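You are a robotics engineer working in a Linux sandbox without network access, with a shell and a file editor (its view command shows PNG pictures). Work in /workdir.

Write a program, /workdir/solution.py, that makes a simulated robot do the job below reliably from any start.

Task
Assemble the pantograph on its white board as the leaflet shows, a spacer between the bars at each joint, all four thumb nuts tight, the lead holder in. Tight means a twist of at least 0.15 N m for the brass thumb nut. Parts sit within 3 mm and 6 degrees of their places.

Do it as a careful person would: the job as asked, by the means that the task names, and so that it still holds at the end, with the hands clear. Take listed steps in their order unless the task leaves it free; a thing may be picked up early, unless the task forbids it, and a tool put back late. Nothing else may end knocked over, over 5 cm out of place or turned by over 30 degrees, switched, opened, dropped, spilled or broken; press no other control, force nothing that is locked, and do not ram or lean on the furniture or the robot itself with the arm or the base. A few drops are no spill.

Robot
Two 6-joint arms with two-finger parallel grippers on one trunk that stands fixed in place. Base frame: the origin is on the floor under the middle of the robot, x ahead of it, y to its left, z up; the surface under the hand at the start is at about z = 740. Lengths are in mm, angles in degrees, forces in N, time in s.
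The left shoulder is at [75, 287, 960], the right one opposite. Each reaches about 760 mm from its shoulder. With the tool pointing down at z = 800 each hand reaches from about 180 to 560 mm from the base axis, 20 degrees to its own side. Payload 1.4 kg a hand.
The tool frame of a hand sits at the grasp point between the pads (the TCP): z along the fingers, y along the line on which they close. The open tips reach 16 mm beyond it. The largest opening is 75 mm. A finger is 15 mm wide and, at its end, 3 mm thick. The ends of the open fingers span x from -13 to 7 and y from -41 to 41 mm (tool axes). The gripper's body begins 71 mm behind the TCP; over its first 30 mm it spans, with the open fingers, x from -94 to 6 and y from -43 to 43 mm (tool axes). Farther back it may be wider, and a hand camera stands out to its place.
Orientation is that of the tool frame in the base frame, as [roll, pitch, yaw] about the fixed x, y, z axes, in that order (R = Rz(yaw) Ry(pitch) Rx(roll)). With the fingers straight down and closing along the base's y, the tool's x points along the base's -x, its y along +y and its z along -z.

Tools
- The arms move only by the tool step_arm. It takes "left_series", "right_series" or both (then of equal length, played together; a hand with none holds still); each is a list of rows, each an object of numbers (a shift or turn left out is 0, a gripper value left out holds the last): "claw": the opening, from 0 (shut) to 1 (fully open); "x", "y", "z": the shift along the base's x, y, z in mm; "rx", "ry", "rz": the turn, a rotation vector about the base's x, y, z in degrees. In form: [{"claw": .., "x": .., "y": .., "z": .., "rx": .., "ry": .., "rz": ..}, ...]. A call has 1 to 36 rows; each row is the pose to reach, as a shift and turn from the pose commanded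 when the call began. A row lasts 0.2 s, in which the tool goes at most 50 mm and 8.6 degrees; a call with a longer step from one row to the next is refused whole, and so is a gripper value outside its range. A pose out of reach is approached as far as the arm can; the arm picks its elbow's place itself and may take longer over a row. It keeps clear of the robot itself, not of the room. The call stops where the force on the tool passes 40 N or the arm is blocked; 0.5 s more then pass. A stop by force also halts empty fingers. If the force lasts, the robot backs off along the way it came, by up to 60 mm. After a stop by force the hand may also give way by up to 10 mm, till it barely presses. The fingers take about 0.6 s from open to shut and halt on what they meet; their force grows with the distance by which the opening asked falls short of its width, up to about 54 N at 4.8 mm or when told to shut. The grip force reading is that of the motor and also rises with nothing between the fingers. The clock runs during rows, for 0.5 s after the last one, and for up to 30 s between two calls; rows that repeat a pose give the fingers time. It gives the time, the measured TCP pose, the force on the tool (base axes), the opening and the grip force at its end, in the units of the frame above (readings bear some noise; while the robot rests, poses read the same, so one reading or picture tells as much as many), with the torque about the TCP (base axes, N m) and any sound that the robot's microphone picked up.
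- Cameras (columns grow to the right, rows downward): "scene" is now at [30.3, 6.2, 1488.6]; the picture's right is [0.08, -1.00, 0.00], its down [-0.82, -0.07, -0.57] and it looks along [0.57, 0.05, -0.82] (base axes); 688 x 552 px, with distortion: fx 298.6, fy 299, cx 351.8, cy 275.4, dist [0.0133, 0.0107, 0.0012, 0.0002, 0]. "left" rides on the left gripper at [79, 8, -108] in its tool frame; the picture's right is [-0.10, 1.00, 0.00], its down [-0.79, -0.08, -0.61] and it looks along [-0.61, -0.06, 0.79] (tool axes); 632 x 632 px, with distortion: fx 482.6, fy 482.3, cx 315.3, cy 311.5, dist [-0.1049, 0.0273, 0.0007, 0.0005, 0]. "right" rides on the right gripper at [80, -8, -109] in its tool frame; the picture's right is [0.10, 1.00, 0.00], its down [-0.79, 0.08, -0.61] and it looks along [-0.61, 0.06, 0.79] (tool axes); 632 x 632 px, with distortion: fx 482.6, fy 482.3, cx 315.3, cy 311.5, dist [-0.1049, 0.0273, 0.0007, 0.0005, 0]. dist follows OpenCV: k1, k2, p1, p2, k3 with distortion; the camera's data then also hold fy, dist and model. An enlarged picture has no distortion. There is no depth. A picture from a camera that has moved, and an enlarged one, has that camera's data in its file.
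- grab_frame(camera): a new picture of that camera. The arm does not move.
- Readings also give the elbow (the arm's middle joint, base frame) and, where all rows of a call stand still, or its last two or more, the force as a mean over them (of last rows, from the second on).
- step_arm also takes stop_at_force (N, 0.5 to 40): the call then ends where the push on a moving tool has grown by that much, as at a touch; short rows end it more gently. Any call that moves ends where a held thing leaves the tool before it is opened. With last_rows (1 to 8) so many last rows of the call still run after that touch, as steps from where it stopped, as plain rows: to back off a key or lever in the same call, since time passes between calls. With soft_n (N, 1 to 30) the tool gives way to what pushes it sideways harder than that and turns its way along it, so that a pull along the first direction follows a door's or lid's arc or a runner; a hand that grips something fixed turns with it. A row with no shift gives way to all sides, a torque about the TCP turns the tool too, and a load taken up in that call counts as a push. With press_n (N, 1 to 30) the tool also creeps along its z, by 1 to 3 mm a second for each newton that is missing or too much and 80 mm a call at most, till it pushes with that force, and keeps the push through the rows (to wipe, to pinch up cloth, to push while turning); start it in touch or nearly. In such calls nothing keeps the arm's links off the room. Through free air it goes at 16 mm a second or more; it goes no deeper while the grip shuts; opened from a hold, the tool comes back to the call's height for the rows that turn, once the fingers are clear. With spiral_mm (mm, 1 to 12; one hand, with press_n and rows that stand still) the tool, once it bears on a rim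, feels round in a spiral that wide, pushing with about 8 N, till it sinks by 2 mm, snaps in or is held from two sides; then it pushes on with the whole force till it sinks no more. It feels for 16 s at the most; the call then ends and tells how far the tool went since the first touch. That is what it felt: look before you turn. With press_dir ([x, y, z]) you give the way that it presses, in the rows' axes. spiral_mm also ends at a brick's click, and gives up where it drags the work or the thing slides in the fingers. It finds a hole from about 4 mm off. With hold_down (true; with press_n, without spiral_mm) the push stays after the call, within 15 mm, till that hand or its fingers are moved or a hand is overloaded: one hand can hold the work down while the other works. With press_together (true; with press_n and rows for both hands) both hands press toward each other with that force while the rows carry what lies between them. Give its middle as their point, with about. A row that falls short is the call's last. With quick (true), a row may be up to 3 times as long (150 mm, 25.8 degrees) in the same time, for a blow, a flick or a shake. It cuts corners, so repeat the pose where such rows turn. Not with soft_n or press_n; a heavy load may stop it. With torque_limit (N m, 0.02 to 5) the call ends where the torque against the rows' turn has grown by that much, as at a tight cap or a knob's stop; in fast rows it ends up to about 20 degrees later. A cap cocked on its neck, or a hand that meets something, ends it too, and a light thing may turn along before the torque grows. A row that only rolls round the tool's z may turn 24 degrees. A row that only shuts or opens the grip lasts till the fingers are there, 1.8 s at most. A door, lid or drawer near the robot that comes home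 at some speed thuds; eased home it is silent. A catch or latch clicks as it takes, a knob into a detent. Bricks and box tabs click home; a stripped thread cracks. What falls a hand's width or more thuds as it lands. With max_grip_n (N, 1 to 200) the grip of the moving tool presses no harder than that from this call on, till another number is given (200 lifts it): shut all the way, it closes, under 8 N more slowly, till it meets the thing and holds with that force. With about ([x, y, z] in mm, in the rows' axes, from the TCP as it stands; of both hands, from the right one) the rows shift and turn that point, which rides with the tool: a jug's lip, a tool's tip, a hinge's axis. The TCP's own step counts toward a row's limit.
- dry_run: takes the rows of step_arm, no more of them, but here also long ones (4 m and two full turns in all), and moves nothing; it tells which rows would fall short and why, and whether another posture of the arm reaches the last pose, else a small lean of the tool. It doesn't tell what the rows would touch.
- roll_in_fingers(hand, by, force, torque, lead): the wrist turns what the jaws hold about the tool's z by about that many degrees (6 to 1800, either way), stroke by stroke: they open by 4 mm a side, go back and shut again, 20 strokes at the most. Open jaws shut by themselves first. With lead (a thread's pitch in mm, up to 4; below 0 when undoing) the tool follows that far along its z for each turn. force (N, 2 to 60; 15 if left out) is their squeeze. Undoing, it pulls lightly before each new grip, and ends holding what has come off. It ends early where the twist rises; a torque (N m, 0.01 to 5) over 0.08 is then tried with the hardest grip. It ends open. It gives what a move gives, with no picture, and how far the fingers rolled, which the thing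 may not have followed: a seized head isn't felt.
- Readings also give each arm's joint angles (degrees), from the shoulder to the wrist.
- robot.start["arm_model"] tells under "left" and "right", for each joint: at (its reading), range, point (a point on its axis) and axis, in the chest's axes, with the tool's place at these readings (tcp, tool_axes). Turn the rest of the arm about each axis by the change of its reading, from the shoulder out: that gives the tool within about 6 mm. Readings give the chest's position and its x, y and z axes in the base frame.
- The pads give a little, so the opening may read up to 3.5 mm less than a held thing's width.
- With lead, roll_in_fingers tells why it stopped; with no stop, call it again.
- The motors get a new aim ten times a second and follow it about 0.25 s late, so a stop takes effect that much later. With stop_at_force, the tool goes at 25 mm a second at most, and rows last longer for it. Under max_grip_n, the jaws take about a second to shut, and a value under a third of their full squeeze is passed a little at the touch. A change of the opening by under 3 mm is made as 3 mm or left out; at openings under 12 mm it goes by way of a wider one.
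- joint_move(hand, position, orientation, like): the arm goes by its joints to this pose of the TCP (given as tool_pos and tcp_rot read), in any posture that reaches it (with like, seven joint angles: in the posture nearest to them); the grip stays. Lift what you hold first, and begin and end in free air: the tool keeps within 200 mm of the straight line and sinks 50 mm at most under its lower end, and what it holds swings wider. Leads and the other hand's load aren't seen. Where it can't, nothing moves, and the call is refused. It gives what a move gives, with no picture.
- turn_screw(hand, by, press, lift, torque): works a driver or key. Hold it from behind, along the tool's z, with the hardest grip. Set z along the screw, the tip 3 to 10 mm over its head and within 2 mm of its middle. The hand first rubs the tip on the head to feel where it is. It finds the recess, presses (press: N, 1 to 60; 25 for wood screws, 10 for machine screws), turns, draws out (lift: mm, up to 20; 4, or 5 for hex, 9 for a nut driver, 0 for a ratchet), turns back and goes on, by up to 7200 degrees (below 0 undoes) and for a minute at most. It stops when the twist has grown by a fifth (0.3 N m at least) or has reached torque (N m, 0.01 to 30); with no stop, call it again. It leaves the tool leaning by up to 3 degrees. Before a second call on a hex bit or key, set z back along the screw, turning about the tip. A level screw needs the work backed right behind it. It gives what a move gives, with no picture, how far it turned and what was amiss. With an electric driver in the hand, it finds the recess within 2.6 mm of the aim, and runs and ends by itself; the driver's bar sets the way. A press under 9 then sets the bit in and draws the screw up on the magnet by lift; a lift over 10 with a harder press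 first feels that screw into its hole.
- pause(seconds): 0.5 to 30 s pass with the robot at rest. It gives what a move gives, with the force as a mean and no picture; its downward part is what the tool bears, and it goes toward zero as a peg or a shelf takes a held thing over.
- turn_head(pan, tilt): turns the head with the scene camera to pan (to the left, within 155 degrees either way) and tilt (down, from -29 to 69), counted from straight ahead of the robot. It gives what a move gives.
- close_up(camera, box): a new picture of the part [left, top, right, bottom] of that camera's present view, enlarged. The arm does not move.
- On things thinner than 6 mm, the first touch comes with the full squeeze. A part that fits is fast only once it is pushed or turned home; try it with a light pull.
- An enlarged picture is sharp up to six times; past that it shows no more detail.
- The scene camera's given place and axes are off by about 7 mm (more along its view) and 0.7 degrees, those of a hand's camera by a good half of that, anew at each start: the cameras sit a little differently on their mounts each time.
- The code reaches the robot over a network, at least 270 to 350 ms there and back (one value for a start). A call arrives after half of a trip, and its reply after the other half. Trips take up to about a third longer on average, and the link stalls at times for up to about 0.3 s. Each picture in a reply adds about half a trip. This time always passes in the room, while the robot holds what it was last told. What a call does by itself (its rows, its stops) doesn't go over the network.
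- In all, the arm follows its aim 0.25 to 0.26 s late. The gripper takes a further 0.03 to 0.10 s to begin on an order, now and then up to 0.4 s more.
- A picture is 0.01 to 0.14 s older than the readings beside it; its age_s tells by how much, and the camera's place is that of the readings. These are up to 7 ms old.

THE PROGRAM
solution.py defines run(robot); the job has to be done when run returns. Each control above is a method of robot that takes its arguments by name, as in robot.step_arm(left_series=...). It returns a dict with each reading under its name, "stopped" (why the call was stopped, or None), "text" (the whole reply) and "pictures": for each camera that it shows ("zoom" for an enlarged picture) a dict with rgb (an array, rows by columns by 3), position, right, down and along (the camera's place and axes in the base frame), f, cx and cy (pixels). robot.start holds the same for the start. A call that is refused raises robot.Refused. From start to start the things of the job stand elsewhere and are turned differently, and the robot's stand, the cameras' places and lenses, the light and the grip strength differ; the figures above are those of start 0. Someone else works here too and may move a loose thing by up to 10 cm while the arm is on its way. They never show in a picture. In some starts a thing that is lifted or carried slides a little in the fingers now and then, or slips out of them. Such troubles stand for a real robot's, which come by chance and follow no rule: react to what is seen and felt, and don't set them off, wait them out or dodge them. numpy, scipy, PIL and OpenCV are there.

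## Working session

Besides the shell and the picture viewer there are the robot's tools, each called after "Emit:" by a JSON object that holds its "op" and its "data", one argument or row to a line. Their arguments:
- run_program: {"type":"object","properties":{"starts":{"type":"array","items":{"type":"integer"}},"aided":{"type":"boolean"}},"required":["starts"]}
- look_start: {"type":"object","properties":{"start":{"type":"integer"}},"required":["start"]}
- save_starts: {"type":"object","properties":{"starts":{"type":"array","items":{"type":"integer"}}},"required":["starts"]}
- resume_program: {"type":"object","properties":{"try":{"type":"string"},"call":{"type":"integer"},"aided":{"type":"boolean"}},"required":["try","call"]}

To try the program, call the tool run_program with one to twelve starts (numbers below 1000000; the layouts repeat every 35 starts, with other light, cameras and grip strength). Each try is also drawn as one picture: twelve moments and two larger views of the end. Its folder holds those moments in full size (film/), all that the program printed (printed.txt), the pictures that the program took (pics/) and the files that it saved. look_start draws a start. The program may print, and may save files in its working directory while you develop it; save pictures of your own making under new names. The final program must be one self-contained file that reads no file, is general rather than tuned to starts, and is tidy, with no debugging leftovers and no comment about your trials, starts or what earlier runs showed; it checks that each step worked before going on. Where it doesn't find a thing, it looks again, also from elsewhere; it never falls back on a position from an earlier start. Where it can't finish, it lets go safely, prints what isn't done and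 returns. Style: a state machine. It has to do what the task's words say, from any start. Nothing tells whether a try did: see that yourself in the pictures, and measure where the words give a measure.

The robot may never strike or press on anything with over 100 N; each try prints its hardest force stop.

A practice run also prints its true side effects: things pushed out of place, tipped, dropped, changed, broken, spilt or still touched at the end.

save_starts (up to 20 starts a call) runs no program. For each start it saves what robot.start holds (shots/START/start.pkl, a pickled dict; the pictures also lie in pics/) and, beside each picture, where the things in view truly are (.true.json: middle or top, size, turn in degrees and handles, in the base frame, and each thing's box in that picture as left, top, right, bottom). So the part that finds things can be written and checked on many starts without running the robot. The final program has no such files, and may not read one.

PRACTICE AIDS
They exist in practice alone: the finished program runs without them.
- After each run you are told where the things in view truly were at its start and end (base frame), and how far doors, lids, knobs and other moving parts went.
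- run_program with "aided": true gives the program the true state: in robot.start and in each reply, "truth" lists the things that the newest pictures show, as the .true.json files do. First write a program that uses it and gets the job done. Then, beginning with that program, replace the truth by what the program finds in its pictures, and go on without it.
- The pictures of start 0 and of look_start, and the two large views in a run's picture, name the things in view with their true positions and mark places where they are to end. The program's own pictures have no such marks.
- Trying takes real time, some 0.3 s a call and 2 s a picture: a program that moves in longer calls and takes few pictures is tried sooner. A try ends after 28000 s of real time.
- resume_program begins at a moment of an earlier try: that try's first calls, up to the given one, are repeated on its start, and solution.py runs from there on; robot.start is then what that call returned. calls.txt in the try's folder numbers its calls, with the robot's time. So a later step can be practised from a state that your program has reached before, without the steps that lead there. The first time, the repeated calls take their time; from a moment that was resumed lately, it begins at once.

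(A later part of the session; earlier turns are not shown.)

```bash
cd /workdir; cat src/arm.py src/planner.py
```

```text
# ---------------------------------------------------------------- the arms

# How an arm differs from its readings: its base's pose, its joints' zeros, their sag under load, its tool's pose.
ERROR_MEAN = np.r_[0, 0, 0, 0, -1.4, 0, np.zeros(6), 0, 0.04, 0.1, 0.2, 0.2, 0, np.zeros(6)]
ERROR_SIGMA = np.r_[9, 9, 5, 0.7, 0.7, 1, 1, 1.5, 1.5, 3, 3, 4, 1e-3, 0.04, 0.1, 0.3, 0.4, 1e-3, 1, 1, 1, 0.4, 0.4, 0.4]
ROW_TIME, JOINT_SPEEDS = 0.2, np.array([20.0, 14.0, 20.0, 20.0, 40.0, 40.0])


def eased(path, durations):
    """Rows along a path whose steps take at least those numbers of rows, easing in and out."""
    steps, marks = difference(path[1:], path[:-1]), np.r_[0, np.cumsum(durations + 1e-6)]
    count = math.ceil(marks[-1]) + (2 if marks[-1] > 2 else 0)
    pace = np.minimum(np.minimum(np.arange(1, count + 1), np.arange(count, 0, -1)), 3)
    places = np.interp(marks[-1] * np.cumsum(pace) / pace.sum(), marks, np.arange(len(marks)))
    index = np.minimum(places.astype(int), len(steps) - 1)
    return displaced(path[index], steps[index] * (places - index)[:, None])


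class Dropped(Trouble):
    """The part is no longer between the fingers."""


class Arm:
    """One arm. All poses given to it and by it are true ones; it learns how they differ from its readings."""

    def __init__(self, robot, hand):
        self.robot, self.hand, self.side = robot, hand, SIDE[hand]
        self.note(robot.start)
        self.aim, self.lens = self.read, View.of(robot.start["pictures"][hand])
        self.told_mount = self.mount = inv(self.read) @ self.lens.camera
        self.error, self.samples, self.parked = ERROR_MEAN, [], False
        self.load = None

    # Its model.

    def ends(self, error):
        return twist(pose(p=ARM_BASE[self.hand]), error[:6]), twist(pose(), error[18:])

    def actual(self, q, error):
        base, tool = self.ends(error)
        return base @ forward(self.hand, q + error[6:12] + error[12:18] * gravity_loads(self.hand, q)) @ tool

    def joints(self, T):
        base, tool = self.ends(self.error)
        q = bent = inverse(self.hand, inv(base) @ T @ inv(tool)) - self.error[6:12]
        for _ in range(2):
            q = bent - self.error[12:18] * gravity_loads(self.hand, q)
        return q

    def margin(self, T):
        """How many degrees its joints have to spare at a pose; below 0 it is out of reach."""
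        q = self.joints(T)
        return np.minimum(q - JOINT_LOW, JOINT_HIGH - q).min(-1)

    def bearing(self, point):
        return heading(point - ARM_BASE[self.hand])

    @property
    def pose(self):
        return self.actual(inverse(self.hand, self.read), self.error)

    @property
    def target(self):
        return self.actual(inverse(self.hand, self.aim), self.error)

    @property
    def carried(self):
        return Body(self.load.shape, self.pose @ self.load.pose)

    def learn(self, measured, spread):
        """Adds a measurement of its present pose to the calibration and solves that anew."""
        self.samples.append((inverse(self.hand, self.read), measured, 1 / np.hypot([0.8, 0.8, 0.45, 0.14, 0.14, 0.14], spread)))
        q, true, weight = map(np.array, zip(*self.samples))
        prior = np.diag(ERROR_SIGMA ** -2.0)
        for _ in range(3):
            here = self.actual(q, self.error)
            miss = difference(true, here)
            trust = weight / np.sqrt(1 + norm(miss * weight)[:, None] ** 2 / 30) if len(q) > 4 else weight
            J = np.column_stack([(difference(self.actual(q, self.error + nudge), here) * trust).ravel() / 0.01
                                 for nudge in 0.01 * np.eye(len(prior))])
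            self.error = self.error + np.linalg.solve(J.T @ J + prior, J.T @ (miss * trust).ravel() - prior @ (self.error - ERROR_MEAN))

    # Its motions.

    def note(self, reply):
        roll, pitch, yaw = reply[self.hand + "_tcp_rot"]
        self.read = pose(turn(2, yaw) @ turn(1, pitch) @ turn(0, roll), reply[self.hand + "_tool_pos"])
        self.gap = reply[self.hand + "_finger_gap"]

    def play(self, poses, gap=None, **options):
        """Runs poses as rows, with one opening or one for each. Returns whether a torque limit ended them."""
        reads = forward(self.hand, np.clip(self.joints(np.array(poses)), JOINT_LOW, JOINT_HIGH))
        claws = [{} if g is None else {"claw": min(g / FULL_OPENING, 1.0)} for g in np.broadcast_to(gap, len(reads))]
        pending, longest = list(zip(reads, claws)), np.array([45.0, 8.3]) * (3 if options.get("quick") else 1)
        self.parked = False
        while pending:
            rows, last = [], self.aim
            while pending and len(rows) < 36:
                change, claw = difference(pending[0][0], last), pending[0][1]
                count = math.ceil(max(norm(change.reshape(2, 3)) / longest))
                last = displaced(last, change / count) if count > 1 else pending.pop(0)[0]
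                rows.append(dict(zip(("x", "y", "z", "rx", "ry", "rz"), difference(last, self.aim).tolist()), **claw))
            reply = self.robot.step_arm(**{self.hand + "_series": rows}, **options)
            self.note(reply)
            stopped = reply["stopped"]
            self.aim = self.read if stopped or "out of reach" in reply["text"] else last
            if stopped and "torque" in stopped:
                return True
            if stopped and "left the tool" in stopped:
                raise Dropped("the part slipped out of the fingers")
            if stopped:
                raise Trouble(f"the {self.hand} arm was stopped: {stopped}")
        return False

    def follow(self, path, speed, gap=None):
        """Goes along a path at up to that many millimetres a second."""
        steps = difference(path[1:], path[:-1])
        self.play([*eased(path, np.maximum(norm(steps[:, :3]) / (ROW_TIME * speed), norm(steps[:, 3:]) / 7.0)), path[-1]], gap)

    def sweep(self, path, haste=1.0):
        """Rows along a path in which no joint turns faster than it can follow closely."""
        by_joints = (np.abs(np.diff(self.joints(path), axis=0)) / (ROW_TIME * JOINT_SPEEDS)).max(1)
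        return eased(path, np.maximum(by_joints, norm(difference(path[1:], path[:-1])[:, 3:]) / 8.0) / haste)

    def move(self, T, speed=70.0, gap=None):
        self.follow(np.array([self.target, T]), speed, gap)

    def lift(self, height, speed=70.0):
        self.move(raised(self.target, height), speed)

    def grip(self, gap):
        self.play([self.target], gap)

    def relax(self):
        """Takes back a downward push, so that the hand does not drop when it lets go."""
        self.lift(max(self.pose[2, 3] - self.target[2, 3], 0.0))

    def settle(self, T, tolerance):
        """Goes to a pose and corrects its aim till it is within a tolerance of it."""
        self.move(T)
        for _ in range(3):
            miss = difference(self.pose, T)
            if norm(miss[:2]) < tolerance and abs(miss[2]) < 1.5:
                break
            log("   settle", miss)  # DEV
            self.play([displaced(self.target, -0.7 * np.clip(miss, -3, 3))] * 2)

    def travel(self, T, relief, gap=None, margin=14.0):
        """Goes by its joints to a pose, or so far above it that the gripper and its load clear the relief."""
        start, end = self.joints(self.target), np.clip(self.joints(T), JOINT_LOW, JOINT_HIGH)
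        path = self.actual(np.linspace(start, end, 50), self.error)
        points = [points for points, _ in gripper_points(round(max(self.gap, gap or 0)))]
        points += [apply(self.load.pose, self.load.shape.skin)] if self.load else []
        heights = path[:, 2, 3] + margin - relief.clearance(path, np.concatenate(points), 20)
        heights = np.maximum(heights, np.linspace(path[0, 2, 3], path[-1, 2, 3], 50))
        path[:, 2, 3] = np.minimum(np.maximum.accumulate(heights), np.maximum.accumulate(heights[::-1])[::-1])
        self.follow(np.r_[self.target[None], path], 150.0, gap)

    def park(self, relief):
        """Goes out to its own side, clear of the other arm and of the head's view."""
        if not self.parked:
            self.travel(pose(tool_rot(62 * self.side, 10), [180, 525 * self.side, 975]), relief)
            self.parked = True

    # Its camera.

    def look(self, point=None, span=None):
        """A picture from the hand's camera, enlarged to a span round a point if one is given."""
        self.lens.camera = self.pose @ self.mount
        view = take_picture(self.robot, self.hand, self.lens, point, span)
        self.read = view.camera @ inv(self.told_mount)
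        view.camera, view.covers = self.pose @ self.mount, [Body(finger_solids(round(self.gap)), self.pose, 1.0)]
        return view

    def find_mount(self):
        """Measures where the camera sits from its view of the fingertips at two openings."""
        shots = []
        for gap in (FULL_OPENING, 20.0):
            self.play([self.target] * 4, gap)
            view = self.look(apply(self.pose, [5, 0, 3]), gap + 50)
            view.camera, view.covers = self.told_mount, ()
            shots.append((view, [Body(finger_outline(self.gap), pose())]))
        fit = align(shots, pose(self.told_mount[:3, :3], [FINGER_NEAR, 0, 10]), [5, 5, 5, 0.4, 0.4, 0.4],
                    grid((9, 0.5), (9, 0.5), (9, 2.25), 0, 0, 0), 2.5)
        log(self.hand, "mount", fit.vector, fit.support, fit.count)  # DEV
        for k, (view, bodies) in enumerate(shots):  # DEV
            overlay(view, moved(bodies, fit.motion), name=f"mount{k}")  # DEV
        if fit.support < 0.5:
            raise Trouble(f"the {self.hand} fingertips are not to be seen")
        self.mount = inv(fit.motion) @ self.told_mount
# ---------------------------------------------------------------- planning

STROKE_STEP = 4.0


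def effort(arm, tools, widths, relief, lift=40.0, sink=0.0):
    """How awkward each tool pose is for an arm that opens and shuts on a width there; infinite where it can't.

    The arm has to reach the pose and a lift above it; the fingertips may lie a sink too deep.
    """
    lean, roll = 180 - tilt(tools), np.abs(tools[..., 2, 1])
    cost, widths = 0.7 * (lean / 45) ** 2 + (roll / 0.3) ** 2, np.broadcast_to(widths, lean.shape)
    able = (lean < 58) & (roll < 0.62) & (norm(tools[..., :3, 3] - ARM_BASE[arm.hand]) < 750)
    for height in (0.0, lift):
        margin = arm.margin(raised(tools[able], height))
        cost[able] += (0.5 if height else 3.0) * np.exp(-margin.clip(0) / 7)
        able[able] = margin > (0 if height else 3)
    for width in np.unique(widths[able]):
        wrist, body, tips = gripper_points(width + PLAY)
        both = np.r_[tips[0], gripper_points(width)[2][0]]
        for (points, reach), least in ((wrist, 5.0), (body, 2.5), ((both, 1), -sink)):
            chosen = able & (widths == width)
            room = relief.clearance(tools[chosen], points, reach) - least
            cost[chosen] += 1.5 * np.exp(-room.clip(0) / 3) * (least > 0)
            able[chosen] = room > 0
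        chosen = able & (widths == width)
        cost[chosen] += 1.5 * (relief.clearance(tools[chosen], both, 4) < -sink)
    return np.where(able, cost, np.inf)


def resting_places(scene, part, count):
    """Up to that many poses in which a part lies level and safe, spread evenly over the free surfaces."""
    kind, mats = part.kind, np.array([T[:2, 3] for T in scene.mats.values()])
    low = np.array([scene.front + 25, mats[:, 1].min() - 120, 0, 0])
    high = np.array([scene.leaflet[0, 3] - 30, mats[:, 1].max() + 120, 360, len(kind.rests)])
    x, y, yaw, rest = (low + (high - low) * Halton(4, scramble=False).random(12 * count)).T
    R = turn(2, yaw) @ kind.rests[rest.astype(int)]
    poses, skin = pose(R, stack(x, y, 0) - R @ kind.centre), kind.shape.skin[::3]
    ground, others = scene.ground(), Relief([other.body for other in scene.known(part)], 0.0)
    poses = raised(poses, -ground.clearance(poses, skin, 5))
    points, base = apply(poses, skin), apply(poses, kind.centre + grid(*((half, half / 3) for half in np.minimum(kind.reach, 30) + 4)))
    level = points[..., 2].min(1)
    safe = (ground.height(base).min(1) > level - 0.2) & (level < BOARD_TOP + 0.1) & (points[..., 0].min(1) > scene.front + 12)
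    return poses[safe & (others.clearance(poses, skin, 10) > 0)][:count]


class Route:
    """The cheapest way to take a part to its goal, if need be by laying it down to change the grasp or the arm.

    Each failure with the part shuffles the costs of its grasps a little more, so that other ones get tried.
    """

    RELAY, GOOD = 4.0, 10.0

    def __init__(self, scene, arms, part, goal):
        self.scene, self.arms, self.part, self.goal = scene, arms, part, goal
        self.relief, self.grasps = scene.relief(part), part.kind.grasps
        self.places, self.onward, self.searches = np.zeros((0, 4, 4)), np.zeros(0), [250, 1000, 3000]
        whims = np.random.default_rng(part.failures).uniform(0, 0.4 * min(part.failures, 4), (len(arms), len(self.grasps)))
        self.extra = whims + [grasp.cost / 2 for grasp in self.grasps]
        self.holding = 1.5 * self.efforts(self.seats()).min(0)

    def seats(self):
        """The poses in which the part may be let go at its goal."""
        turns = self.part.kind.turns
        return self.scene.board @ self.goal.seat @ flat(0, 0, self.goal.drop, np.arange(turns) * 360 / turns)

    def efforts(self, poses):
        """The effort by pose of the part, arm and grasp."""
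        tools, widths = np.array([grasp.tool for grasp in self.grasps]), [grasp.width for grasp in self.grasps]
        chunks = np.array_split(poses, len(poses) // 100 + 1)
        table = [np.stack([effort(arm, chunk[:, None] @ tools, widths, self.relief) for arm in self.arms], 1) for chunk in chunks]
        return np.concatenate(table) + self.extra

    def widen(self):
        """Takes more resting places into account."""
        self.places = resting_places(self.scene, self.part, self.searches.pop(0))
        table = self.efforts(self.places)
        for _ in range(3):
            self.onward = self.RELAY + (table + self.holding).min((1, 2))
            self.holding = np.minimum(self.holding, (table + self.onward[:, None, None]).min(0, initial=np.inf))

    def pick(self, search=True):
        """The cost of the way from where the part lies, and the arm and the grasp to begin it with."""
        here = self.efforts(self.part.pose[None])[0]
        while search and self.searches and np.isfinite(here).any() and (here + self.holding).min() > self.GOOD:
            self.widen()
        a, g = np.unravel_index((here + self.holding).argmin(), here.shape)
        return here[a, g] + self.holding[a, g], self.arms[a], self.grasps[g]

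    def place(self, arm, width):
        """The pose to take the part to as the arm holds it, and whether that is its goal."""
        while True:
            seats, tool = self.seats(), inv(arm.load.pose)
            costs = np.r_[1.5 * effort(arm, seats @ tool, width, self.relief, sink=1.5),
                          effort(arm, self.places @ tool, width, self.relief, sink=3.0) + self.onward]
            if np.isfinite(costs).any():
                return np.r_[seats, self.places][costs.argmin()], costs.argmin() < len(seats)
            if not self.searches:
                raise Trouble("there is no place for the part as it is held")
            self.widen()


def plan_strokes(scene, arms, nut, busy):
    """The arm and the tool poses, clockwise round a nut at steps of STROKE_STEP, that turn it soonest and most easily."""
    seated, relief, best = scene.board @ nut.goal.seat, scene.relief(nut), (0, None, None)
    for arm, grasp in itertools.product(arms, grasps(NUT_WIDTH, NUT.centre, [0], floor=3.0)):
        tools = flat(*seated[:3, 3], arm.bearing(seated[:3, 3]) + np.arange(120, -121, -STROKE_STEP)) @ grasp.tool
        costs = effort(arm, tools, grasp.width, relief, lift=8.0)
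        for able, run in itertools.groupby(range(len(tools)), lambda k: np.isfinite(costs[k])):
            run = list(run)
            for trim in range(0, len(run) // 2 - 3 if able else 0, 2):
                part = run[trim:len(run) - trim]
                rate = (len(part) - 1) / (1.6 * len(arm.sweep(tools[part])) + 25)
                merit = rate * (1.2 if arm is busy else 1.0) / (3 + costs[part].mean())
                if merit > best[0]:
                    best = merit, arm, inv(seated) @ tools[part]
    if best[1] is None:
        raise Trouble("neither arm can turn the nut")
    return best[1:]
```

```bash
cd /workdir; cat src/sight.py src/kinds.py src/parts.py
```

```text
# ---------------------------------------------------------------- close looks from a hand

def refit(view, bodies, frame, sigma, vectors, covers=()):
    """Aligns bodies from trial motions that lie about a millimetre apart, whatever the view's enlargement."""
    scale = view.scale(frame[:3, 3])
    reaches = np.round(np.geomspace(max(1.3 * scale, 6), 2, 7)).astype(int)
    return align([(view, bodies)], frame, sigma, vectors, max(1.5, 0.5 * scale), 3, covers, reaches=reaches)


def likelier(expected, other):
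    """The fit near the expected pose, unless the other one is clearly better."""
    return other if other.support > expected.support + 0.2 else expected


def calibrate(scene, arm):
    """Learns an arm's errors from views of the board in various postures."""
    postures = ((0, 20, 110, 0, 5), (-50, -60, 60, 35, 15), (-50, -30, 60, -40, -10), (-10, 0, 55, 0, 35),
                (40, 40, 60, -30, 20), (40, 0, 70, 30, 25), (20, 60, 70, 70, 0), (20, 60, 70, -70, 0))
    arm.samples, steps = [], np.arange(25)
    for x, y, z, yaw, pitch in postures:
        point, rough = apply(scene.board, [x, y * arm.side, z]), len(arm.samples) < 2
        inward = turn(2, arm.bearing(point)) @ -EX
        trials = pose(tool_rot(arm.bearing(point) + yaw, np.minimum(pitch + 2.5 * steps, 44)), point + 8 * steps[:, None] * inward)
        arm.travel(trials[(arm.margin(trials) > 10).argmax()], scene.skyline(), margin=40.0 if rough else 16.0)
        if arm.mount is arm.told_mount:
            arm.find_mount()
            arm.grip(FULL_OPENING)
        view = arm.look()
        vectors = grid((22, 2), (22, 2), (8, 8), 0, 0, (6, 2)) if rough else grid((10, 1), (10, 1), 0, 0, 0, (2, 1))
        fit = align([(view, scene.assembly())], pose(view.camera[:3, :3], arm.pose[:3, 3]), [9, 9, 9, 5, 5, 5], vectors,
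                    3.0 if rough else 2.0, 4, scene.bodies(), reaches=(14, 10, 8, 6, 4, 3, 2, 2))
        log(arm.hand, "sight", difference(inv(fit.motion) @ arm.pose, arm.pose), fit.spread, fit.support, fit.count)  # DEV
        overlay(view, moved(scene.assembly(), fit.motion))  # DEV
        if fit.support > 0.5:
            arm.learn(inv(fit.motion) @ arm.pose, fit.spread)
            view.camera = inv(fit.motion) @ view.camera
            scene.note_grey(arm.hand, view)
    log(arm.hand, "error", arm.error, scene.greys)  # DEV
    if len(arm.samples) < 5:
        arm.samples = []
        raise Trouble(f"the {arm.hand} camera did not find the board often enough")


def sight_loose(scene, arm, part):
    """The pose in which the hand sees a loose part near its known place, or None."""
    kind, lean = part.kind, tilt(part.pose)
    view, step = arm.look(part.centre, kind.span + 30), min(6.0, 120 / kind.span)
    rocks = 8.0 if np.abs(lean - tilt(kind.level)).min() > 5 else 0.3
    is_round = kind.turns > 4 and abs(lean - 90) > 85
    fit = refit(view, [part.body], pose(p=part.centre), [6, 6, 1.5, rocks, rocks, 0.1 if is_round else 8],
                grid((10, 1), (10, 1), 0, 0, 0, 0 if is_round else (3 * step, step)), scene.bodies(part))
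    log("loose", kind.name, fit.vector, fit.support, fit.count, versus(fit.motion @ part.pose, kind))  # DEV
    overlay(view, moved([part.body], fit.motion), scene.bodies(part))  # DEV
    return fit.motion @ part.pose if fit.support > 0.55 else None


def sight_load(arm, kind, view=None):
    """Measures how the part lies between the fingers: much as before, unless it has clearly slid."""
    view, step = view or arm.look(apply(arm.carried.pose, kind.centre), kind.span + 20), min(4.0, 240 / kind.span)
    pads = arm.pose @ pose(p=11 * EZ)
    fit = likelier(refit(view, [arm.carried], pads, [1.2, 0.5, 1.2, 0.4, 0.5, 0.4], grid((2, 1), 0, (2, 1), 0, 0, 0)),
                   refit(view, [arm.carried], pads, [4, 1, 4, 3, 10, 3], grid((9, 1), 0, (9, 1), 0, (5 * step, step), 0)))
    log("load", kind.name, fit.vector, fit.support, fit.count, versus(fit.motion @ arm.carried.pose, kind))  # DEV
    overlay(view, moved([arm.carried], fit.motion))  # DEV
    if fit.support < 0.4:
        raise Trouble(f"the {kind.name} is not to be seen between the fingers")
    arm.load.pose = inv(arm.pose) @ fit.motion @ arm.carried.pose


def sight_board(scene, arm):
    """The pose in which the hand sees the board. The scene follows if the board has shifted."""
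    view, covers = arm.look(), scene.bodies() + ([arm.carried] if arm.load else [])
    fit = refit(view, scene.assembly(), pose(p=stack(*arm.pose[:2, 3], BOARD_TOP)), [4, 4, 0.8, 0.15, 0.15, 1.5],
                grid((8, 1), (8, 1), 0, 0, 0, (2, 0.5)), covers)
    log("board", fit.vector, fit.support, fit.count)  # DEV
    overlay(view, moved(scene.assembly(), fit.motion), covers)  # DEV
    if fit.support < 0.45:
        raise Trouble("the board is not where it was")
    seen = fit.motion @ scene.board
    scene.move_board(seen)
    return seen


def sight_mounted(scene, arm, part):
    """The pose in which the hand sees a part at or above its seat, or None."""
    view, covers = arm.look(part.centre + 4 * EZ, part.kind.span + 30), scene.bodies(part)
    above = grid((1, 1), (1, 1), (9, 1), 0, (6, 1) if part.kind.long else 0, 0) + [0, 0, 7, 0, 0, 0]
    fit = likelier(refit(view, [part.body], part.pose, [1.2, 1.2, 0.7, 0.7, 0.7, 1], grid((2, 1), (2, 1), 0, 0, 0, 0), covers),
                   refit(view, [part.body], part.pose, [1, 1, 8, 3, 4, 2], above, covers))
    log("mounted", part.kind.name, fit.vector, fit.support, fit.count, versus(fit.motion @ part.pose, part.kind))  # DEV
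    overlay(view, moved([part.body], fit.motion), covers)  # DEV
    return fit.motion @ part.pose if fit.support > 0.45 else None
# ---------------------------------------------------------------- the gripper and the kinds of parts

FINGER_NEAR, FINGER_FAR, FINGER_TIP, FULL_OPENING = 5.5, -4.5, 16.0, 75.0
FINGER_SLICES = ((FINGER_TIP, FINGER_FAR, 2.6), (-10.3, -27.0, 7.3), (-35.0, -52.0, 16.5), (-54.0, -96.0, 26.0))
PITCHES = (-32, -24, -12, 0, 10, 20, 28, 35, 40, 44, 48)
ROUND, SQUARE, ANY_LEAN = range(0, 360, 20), range(0, 360, 90), (0, -90, 90)
PLAY, NUT_WIDTH = 12.0, 25.0


@functools.lru_cache
def finger_solids(gap):
    """Both fingers, slice by slice from their tips, and the body that they ride on."""
    shape = Shape()
    for slices, side in itertools.product(zip(FINGER_SLICES, FINGER_SLICES[1:]), (1, -1)):
        shape.hull([[x, side * (gap / 2 + y), z] for z, far, thick in slices for x in (FINGER_NEAR, far) for y in (0, thick)])
    half = max(gap / 2 + 27, 46)
    return shape.block([-97, -half, -92], [7, half, -54])


@functools.lru_cache
def gripper_points(gap):
    """Points on the wrist, on the body with the camera, and on the fingertips, each with the reach it stands for."""
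    solids = finger_solids(gap).solids
    wrist = Shape().block([-96, -30, -150], [-14, 30, -92]).block([-125, -50, -275], [0, 50, -145])
    camera = Shape().block([0, -14, -127], [80, 14, -111])
    camera.hull([[x, y, z] for x, z in ((70, -115), (88, -101), (102, -119), (84, -133)) for y in (-21, 21)])
    groups = (wrist.solids, 22.0, 15), (solids[2:] + camera.solids, 8.0, 5), (solids[:2], 3.0, 1)
    return [(np.concatenate([solid.skin(spacing) for solid in group]), reach) for group, spacing, reach in groups]


def finger_outline(gap):
    """The edges of the fingertips as the hand's own camera sees them."""
    shape = Shape()
    for side in (1, -1):
        points = [[FINGER_NEAR, side * (gap / 2 + y), z] for z, y in ((13.7, 3.0), (-10.3, 7.3), (-19.3, 10.7))]
        tip = [[FINGER_NEAR, side * (gap / 2 + y), 15.95] for y in (1.55, 2.05)]
        for a, b in [*zip(points, points[1:]), *[tip] * 8]:
            shape.line(a, b, EX)
    return shape


@dataclass(eq=False)
class Grasp:
    """A way to hold a part: the tool's pose in its frame, and its width between the fingers."""
    tool: np.ndarray
    width: float
    cost: float


def grasps(width, anchor, rolls, leans=(0,), depth=5.0, floor=-np.inf, cost=0.0):
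    """Grasps with an anchor point a depth up between the fingertips; from above, these stay over a floor."""
    found = []
    for roll, lean, pitch in itertools.product(rolls, leans, PITCHES):
        R = tool_rot(roll, lean + pitch)
        T = pose(R, anchor - R @ [0.5, 0, FINGER_TIP - depth])
        lowest = apply(T, stack([FINGER_NEAR, FINGER_FAR], 0, FINGER_TIP))[:, 2].min()
        found.append(Grasp(raised(T, 0.0 if lean else max(0.0, floor - lowest)), width, cost))
    return found


def end_grasps(length, cost):
    """Grasps of a lying block by its foot and its tip."""
    middle, holds = stack(0, 0, length / 2), grasps(length, np.zeros(3), (0, 180), cost=cost)
    return [replace(hold, tool=pose(turn(2, roll) @ turn(0, 90), middle) @ hold.tool) for roll in SQUARE for hold in holds]


def attitudes(yaws, tilts, rolls=(0,)):
    yaw, lean, roll = combinations(yaws, tilts, rolls).T
    return turn(2, yaw) @ turn(1, lean) @ turn(2, roll)


@dataclass(eq=False)
class Kind:
    """A kind of part.

    Its colour is the least and greatest brightness and the redness and blueness, as logarithms against
    the mats' grey, of the block between the two corners. It rests level or leans in the given attitudes,
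    and looks the same after each of so many turns about its z.
    """
    name: str
    shape: Shape
    colour: tuple
    corners: tuple
    turns: int
    level: np.ndarray
    leaning: np.ndarray
    candidates: list = field(repr=False)

    def __post_init__(self):
        self.centre, self.size = np.mean(self.corners, 0), np.ptp(self.corners, axis=0)
        self.core = self.centre + self.size * grid((0.3, 0.1), (0.3, 0.3), (0.3, 0.3))
        self.reach = np.abs(self.shape.skin - self.centre).max(0)
        self.span = 2 * norm(self.shape.skin - self.centre).max()
        self.long = self.size[0] > 100
        self.ends = stack([-1, 1], 0, 0) * max(self.reach[0] - 12, 0)
        leans = np.unique(np.round(tilt(self.level)))
        self.rests = attitudes([0], leans, range(0, 360, 90 if self.turns > 2 else 360))

    def grasps(self):
        """Those candidates in which the gripper touches the part only with its pads."""
        def clear(grasp):
            points = np.concatenate([points for points, _ in gripper_points(grasp.width + 2)[1:]])
            return all(solid.depth(apply(grasp.tool, points)).min() > 0.5 for solid in self.shape.solids)
        return list(filter(clear, self.candidates))

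    def likeness(self, rgb, grey):
        """Between 0 and 1: how well each pixel fits its colour."""
        darkest, brightest, red, blue = self.colour
        level = np.log((rgb + 8.0) / (grey + 8.0))
        tint = np.hypot(level[..., 0] - level[..., 1] - red, level[..., 2] - level[..., 1] - blue)
        shade = level.max(-1) - np.clip(level.max(-1), darkest, brightest)
        return np.exp(-0.5 * (tint / (0.09 + 0.22 * math.hypot(red, blue))) ** 2 - 0.5 * (shade / 0.12) ** 2).astype(np.float32)


def block_kind(name, shape, colour, height, neck):
    level = np.r_[attitudes(range(0, 90, 10), [0]), attitudes(range(0, 360, 10), [90])]
    leaning = attitudes(range(0, 360, 15), (26, 42, 58, 72), (0, 22, 45, 68))
    by_block = grasps(20, stack(0, 0, height - 6), SQUARE, ANY_LEAN, floor=9.0, cost=0.1)
    by_ends = end_grasps(shape.skin[:, 2].max(), cost=1.5)
    return Kind(name, shape, colour, ([-10, -10, 0], [10, 10, height]), 4, level, leaning, by_block + neck + by_ends)


def pivot_kind(name, colour):
    by_stud = grasps(6, stack(0, 0, 31), ROUND, depth=8.0) + grasps(6, stack(0, 0, 38), ROUND, (-90, 90), cost=0.5)
    return block_kind(name, pivot_shape(), colour, 18, by_stud)


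def bar_kind(name, colour, half, turns, eyelets):
    places = np.arange(-4, 5) * (half - 22) / 4
    holds = [grasps(22, stack(x, 0, 3), (0, 180), floor=floor, cost=cost + (x / 110) ** 2)
             for x in places for floor, cost in ((-3.0, 0.0), (0.6, 0.3))]
    level = attitudes(np.arange(0, 360 / turns, 2.5), [0])
    return Kind(name, bar_shape(half, eyelets), colour, ([-half, -11, 4], [half, 11, 6]), turns, level, level[:0], sum(holds, []))


def eyelets(*places):
    return [(x * LINK, 3.3, 5.5) for x in places]


BLACK = pivot_kind("black pivot", (-3.0, -0.7, 0.0, 0.02))
RED = pivot_kind("red tracer pivot", (-1.3, 0.4, 0.95, -0.06))
GREEN = block_kind("green pencil socket", socket_shape(), (-1.5, -0.2, -0.5, -0.35), 28,
                   grasps(14, stack(0, 0, 35), ROUND, floor=29.5, cost=0.1))
BROWN = bar_kind("long brown bar", (-1.4, -0.35, 0.29, -0.2), 121.7, 2, eyelets(-1, -1 / 3, 0, 1 / 3, 1))
BLUE = bar_kind("long blue bar", (-1.0, 0.3, -0.4, 0.45), 121.7, 1, eyelets(-1, -1 / 3, 0, 1 / 3) + [(LINK, 7.3, 9.5)])
PALE = bar_kind("short pale bar", (-0.5, 0.5, 0.2, -0.35), 67.4, 2, eyelets(-0.5, 0.5))
SPACER = Kind("spacer", spacer_shape(), (0.1, 1.0, 0.0, -0.02), ([-10, -10, 2], [10, 10, 4]), 18,
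              attitudes([0], [0]), attitudes(range(0, 360, 30), (15, 32, 50, 70)),
              grasps(20, stack(0, 0, 2), ROUND, floor=-4.0) + grasps(20, stack(0, 0, 2), ROUND, floor=0.4, cost=0.4))
NUT = Kind("thumb nut", nut_shape(), (-0.8, 0.6, 0.2, -0.74), ([-12, -12, 4], [12, 12, 13]), 18,
           np.r_[attitudes([0], (0, 180)), attitudes(range(0, 360, 15), [90])], attitudes(range(0, 360, 30), (22, 45, 135, 158)),
           grasps(NUT_WIDTH, stack(0, 0, 8.5), ROUND, (0, -90, 90, 180), floor=3.0))
HOLDER = Kind("lead holder", holder_shape(), (-0.9, 0.4, 0.67, -0.6), ([-6, -6, 62], [6, 6, 100]), 18,
              attitudes(range(0, 360, 5), [90]), attitudes(range(0, 360, 6), (72, 82, 98, 108)),
              grasps(12, stack(0, 0, 72), ROUND, ANY_LEAN, cost=0.2) + grasps(12, stack(0, 0, 72), ROUND, depth=9.0))


@dataclass(eq=False)
class Goal:
    """A place on the board. A part engages a depth above its seat and is let go a drop above it."""
    kind: Kind
    name: str
    seat: np.ndarray
    depth: float
    drop: float = 0.0


def in_pocket(kind, spot):
    return Goal(kind, f"{kind.name} in the {spot} pocket", flat(*SPOTS[spot], -POCKET_DEPTH), POCKET_DEPTH)


def between(kind, a, b, height):
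    ends = np.array([SPOTS[a], SPOTS[b]])
    seat = flat(*ends.mean(0), height, heading(ends[1] - ends[0]))
    return Goal(kind, f"{kind.name} from {a} to {b}", seat, STUD_TIP - height)


def on_stud(kind, spot, height, drop):
    return Goal(kind, f"{kind.name} on the {spot} joint", flat(*SPOTS[spot], height), STUD_TIP - height, drop)


JOINTS = ("top", "left", "right", "tracer")
GOALS = [
    in_pocket(GREEN, "pencil"), in_pocket(RED, "tracer"), *(in_pocket(BLACK, spot) for spot in JOINTS[:3]),
    between(BROWN, "anchor", "top", 12.0), between(PALE, "tracer", "right", 12.0),
    *(on_stud(SPACER, spot, 18.0, 7.0) for spot in JOINTS),
    between(PALE, "left", "tracer", 22.0), between(BLUE, "top", "pencil", 22.0),
    *(on_stud(NUT, spot, 28.0, 6.0) for spot in JOINTS),
    Goal(HOLDER, "lead holder in the socket", flat(*SPOTS["pencil"], SLEEVE_TIP - 38), 38.0)]
KINDS = (BLUE, BROWN, PALE, HOLDER, GREEN, RED, NUT, BLACK, SPACER)
# ---------------------------------------------------------------- the kit

TABLE, MAT_TOP, BOARD_TOP = 740.0, 749.0, 756.0
SPOTS = {"anchor": (-83, 122), "tracer": (-83, 0), "pencil": (-83, -122), "left": (7, 61), "right": (7, -61), "top": (97, 0)}
POCKETS = ("tracer", "pencil", "left", "right", "top")
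LINK = math.dist(SPOTS["left"], SPOTS["top"])
POCKET_DEPTH, STUD_TIP, SLEEVE_TIP = 6.0, 41.0, 35.0


def board_shape():
    """The board's edges, its pockets and its anchor pin; the origin is in the middle of its top."""
    shape = Shape().box([-125, -148, -16], [125, 148, 0], foot=False)
    shape.solids = []
    for spot, out in itertools.product(POCKETS, (EX, EY, -EX, -EY)):
        centre, along = stack(*SPOTS[spot], 0), np.cross(EZ, out)
        shape.line(centre + out * 11.4 - along * 10, centre + out * 11.4 + along * 10)
        for depth, half in ((1.0, 8.0), (POCKET_DEPTH, 5.5)):
            middle = centre + out * 10.4 - EZ * depth
            shape.line(middle - along * half, middle + along * half, EZ, -out, mode=CONCAVE)
    at = SPOTS["anchor"]
    shape.ring(14, 2, at=at).ring(9, 12, at=at).rod(9, 5, 12, at).rod(3, 14, 28, at).ring(2, 30, at=at)
    return shape.drum(14, 0, 2, at).drum(9, 2, 12, at).drum(3, 12, 30, at)


def slab_shape():
    """The bulk of the board, with a slight rise on each pocket so that nothing is laid there."""
    shape = Shape().block([-125, -148, -16], [125, 148, 0])
    for x, y in map(SPOTS.get, POCKETS):
        shape.block([x - 12, y - 12, -1], [x + 12, y + 12, 0.3])
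    return shape


def mat_shape():
    return Shape().box([-150, -130, -9], [150, 130, 0], foot=False)


def rack_shape():
    return Shape().box([-44, -116, 0], [-36, 116, 12], foot=False).box([36, -116, 0], [44, 116, 12], foot=False)


def stands_shape():
    """The holder's stand and the spacers' pedestals on the mat of small parts."""
    shape = Shape().box([102.5, -35, 0], [132.5, -5, 41], foot=False)
    for y in (90, 35, -20, -75):
        shape.drum(6.5, 0, 8, (-25, y))
    return shape


def leaflet_shape():
    """The leaflet, leaning back from its lower edge at the origin."""
    corners = np.array([[0, -210, 8], [0, 210, 8], [150, 210, 268], [150, -210, 268]])
    shape = Shape().hull(np.r_[corners, corners * [1, 1, 0]])
    for a, b in zip(corners, np.roll(corners, 1, 0)):
        shape.line(a, b, -EX)
    return shape


def pivot_shape():
    shape = Shape().box([-10, -10, 0], [10, 10, 18], 0.9).ring(3, 18, mode=CONCAVE)
    return shape.rod(3, 19, 45.5).ring(2, 47).drum(3, 18, 47)


def socket_shape():
    shape = Shape().box([-10, -10, 0], [10, 10, 28], 0.3).ring(7, 28, mode=CONCAVE)
    return shape.rod(7, 28.5, 39).ring(6, 41).drum(7, 28, 41)


def spacer_shape():
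    shape = Shape().ring(10, 4).ring(10, 0, up=-1).ring(3.3, 4, out=0).ring(3.3, 0, up=-1, out=0)
    return shape.rod(10, 0.5, 3.5).drum(10, 0, 4)


def nut_shape():
    shape = Shape().ring(12.3, 13).ring(12.3, 4, up=-1).ring(3.3, 13, out=0).ring(3.3, 0, up=-1, out=0)
    return shape.ring(7, 0, up=-1, out=0).rod(12.3, 4.5, 12.5).drum(12.3, 4, 13).drum(7, 0, 4)


def bar_shape(half, eyelets):
    """A bar along x; an eyelet is its place and its inner and outer radius."""
    shape = Shape().box([-half, -11, 0], [half, 11, 6], 0.3)
    for x, inner, outer in eyelets:
        shape.ring(inner, 6, out=0, at=(x, 0)).ring(outer, 6, out=0, at=(x, 0))
    return shape


def holder_shape():
    shape = Shape().rod(4, 8, 37).rod(6, 39, 97).ring(6, 38, up=-1).ring(6, 62, up=0).ring(4.2, 100)
    return shape.drum(1, 0, 6).drum(4, 6, 38).drum(6, 38, 100)


BOARD, SLAB, MAT, RACK, STANDS, LEAFLET = (
    board_shape(), slab_shape(), mat_shape(), rack_shape(), stands_shape(), leaflet_shape())
PLATFORM = Body(Shape().block([-100, -425, TABLE], [172, 425, 900]), pose())
HOLDER_IN_STAND = flat(117.5, -20, 4)
```

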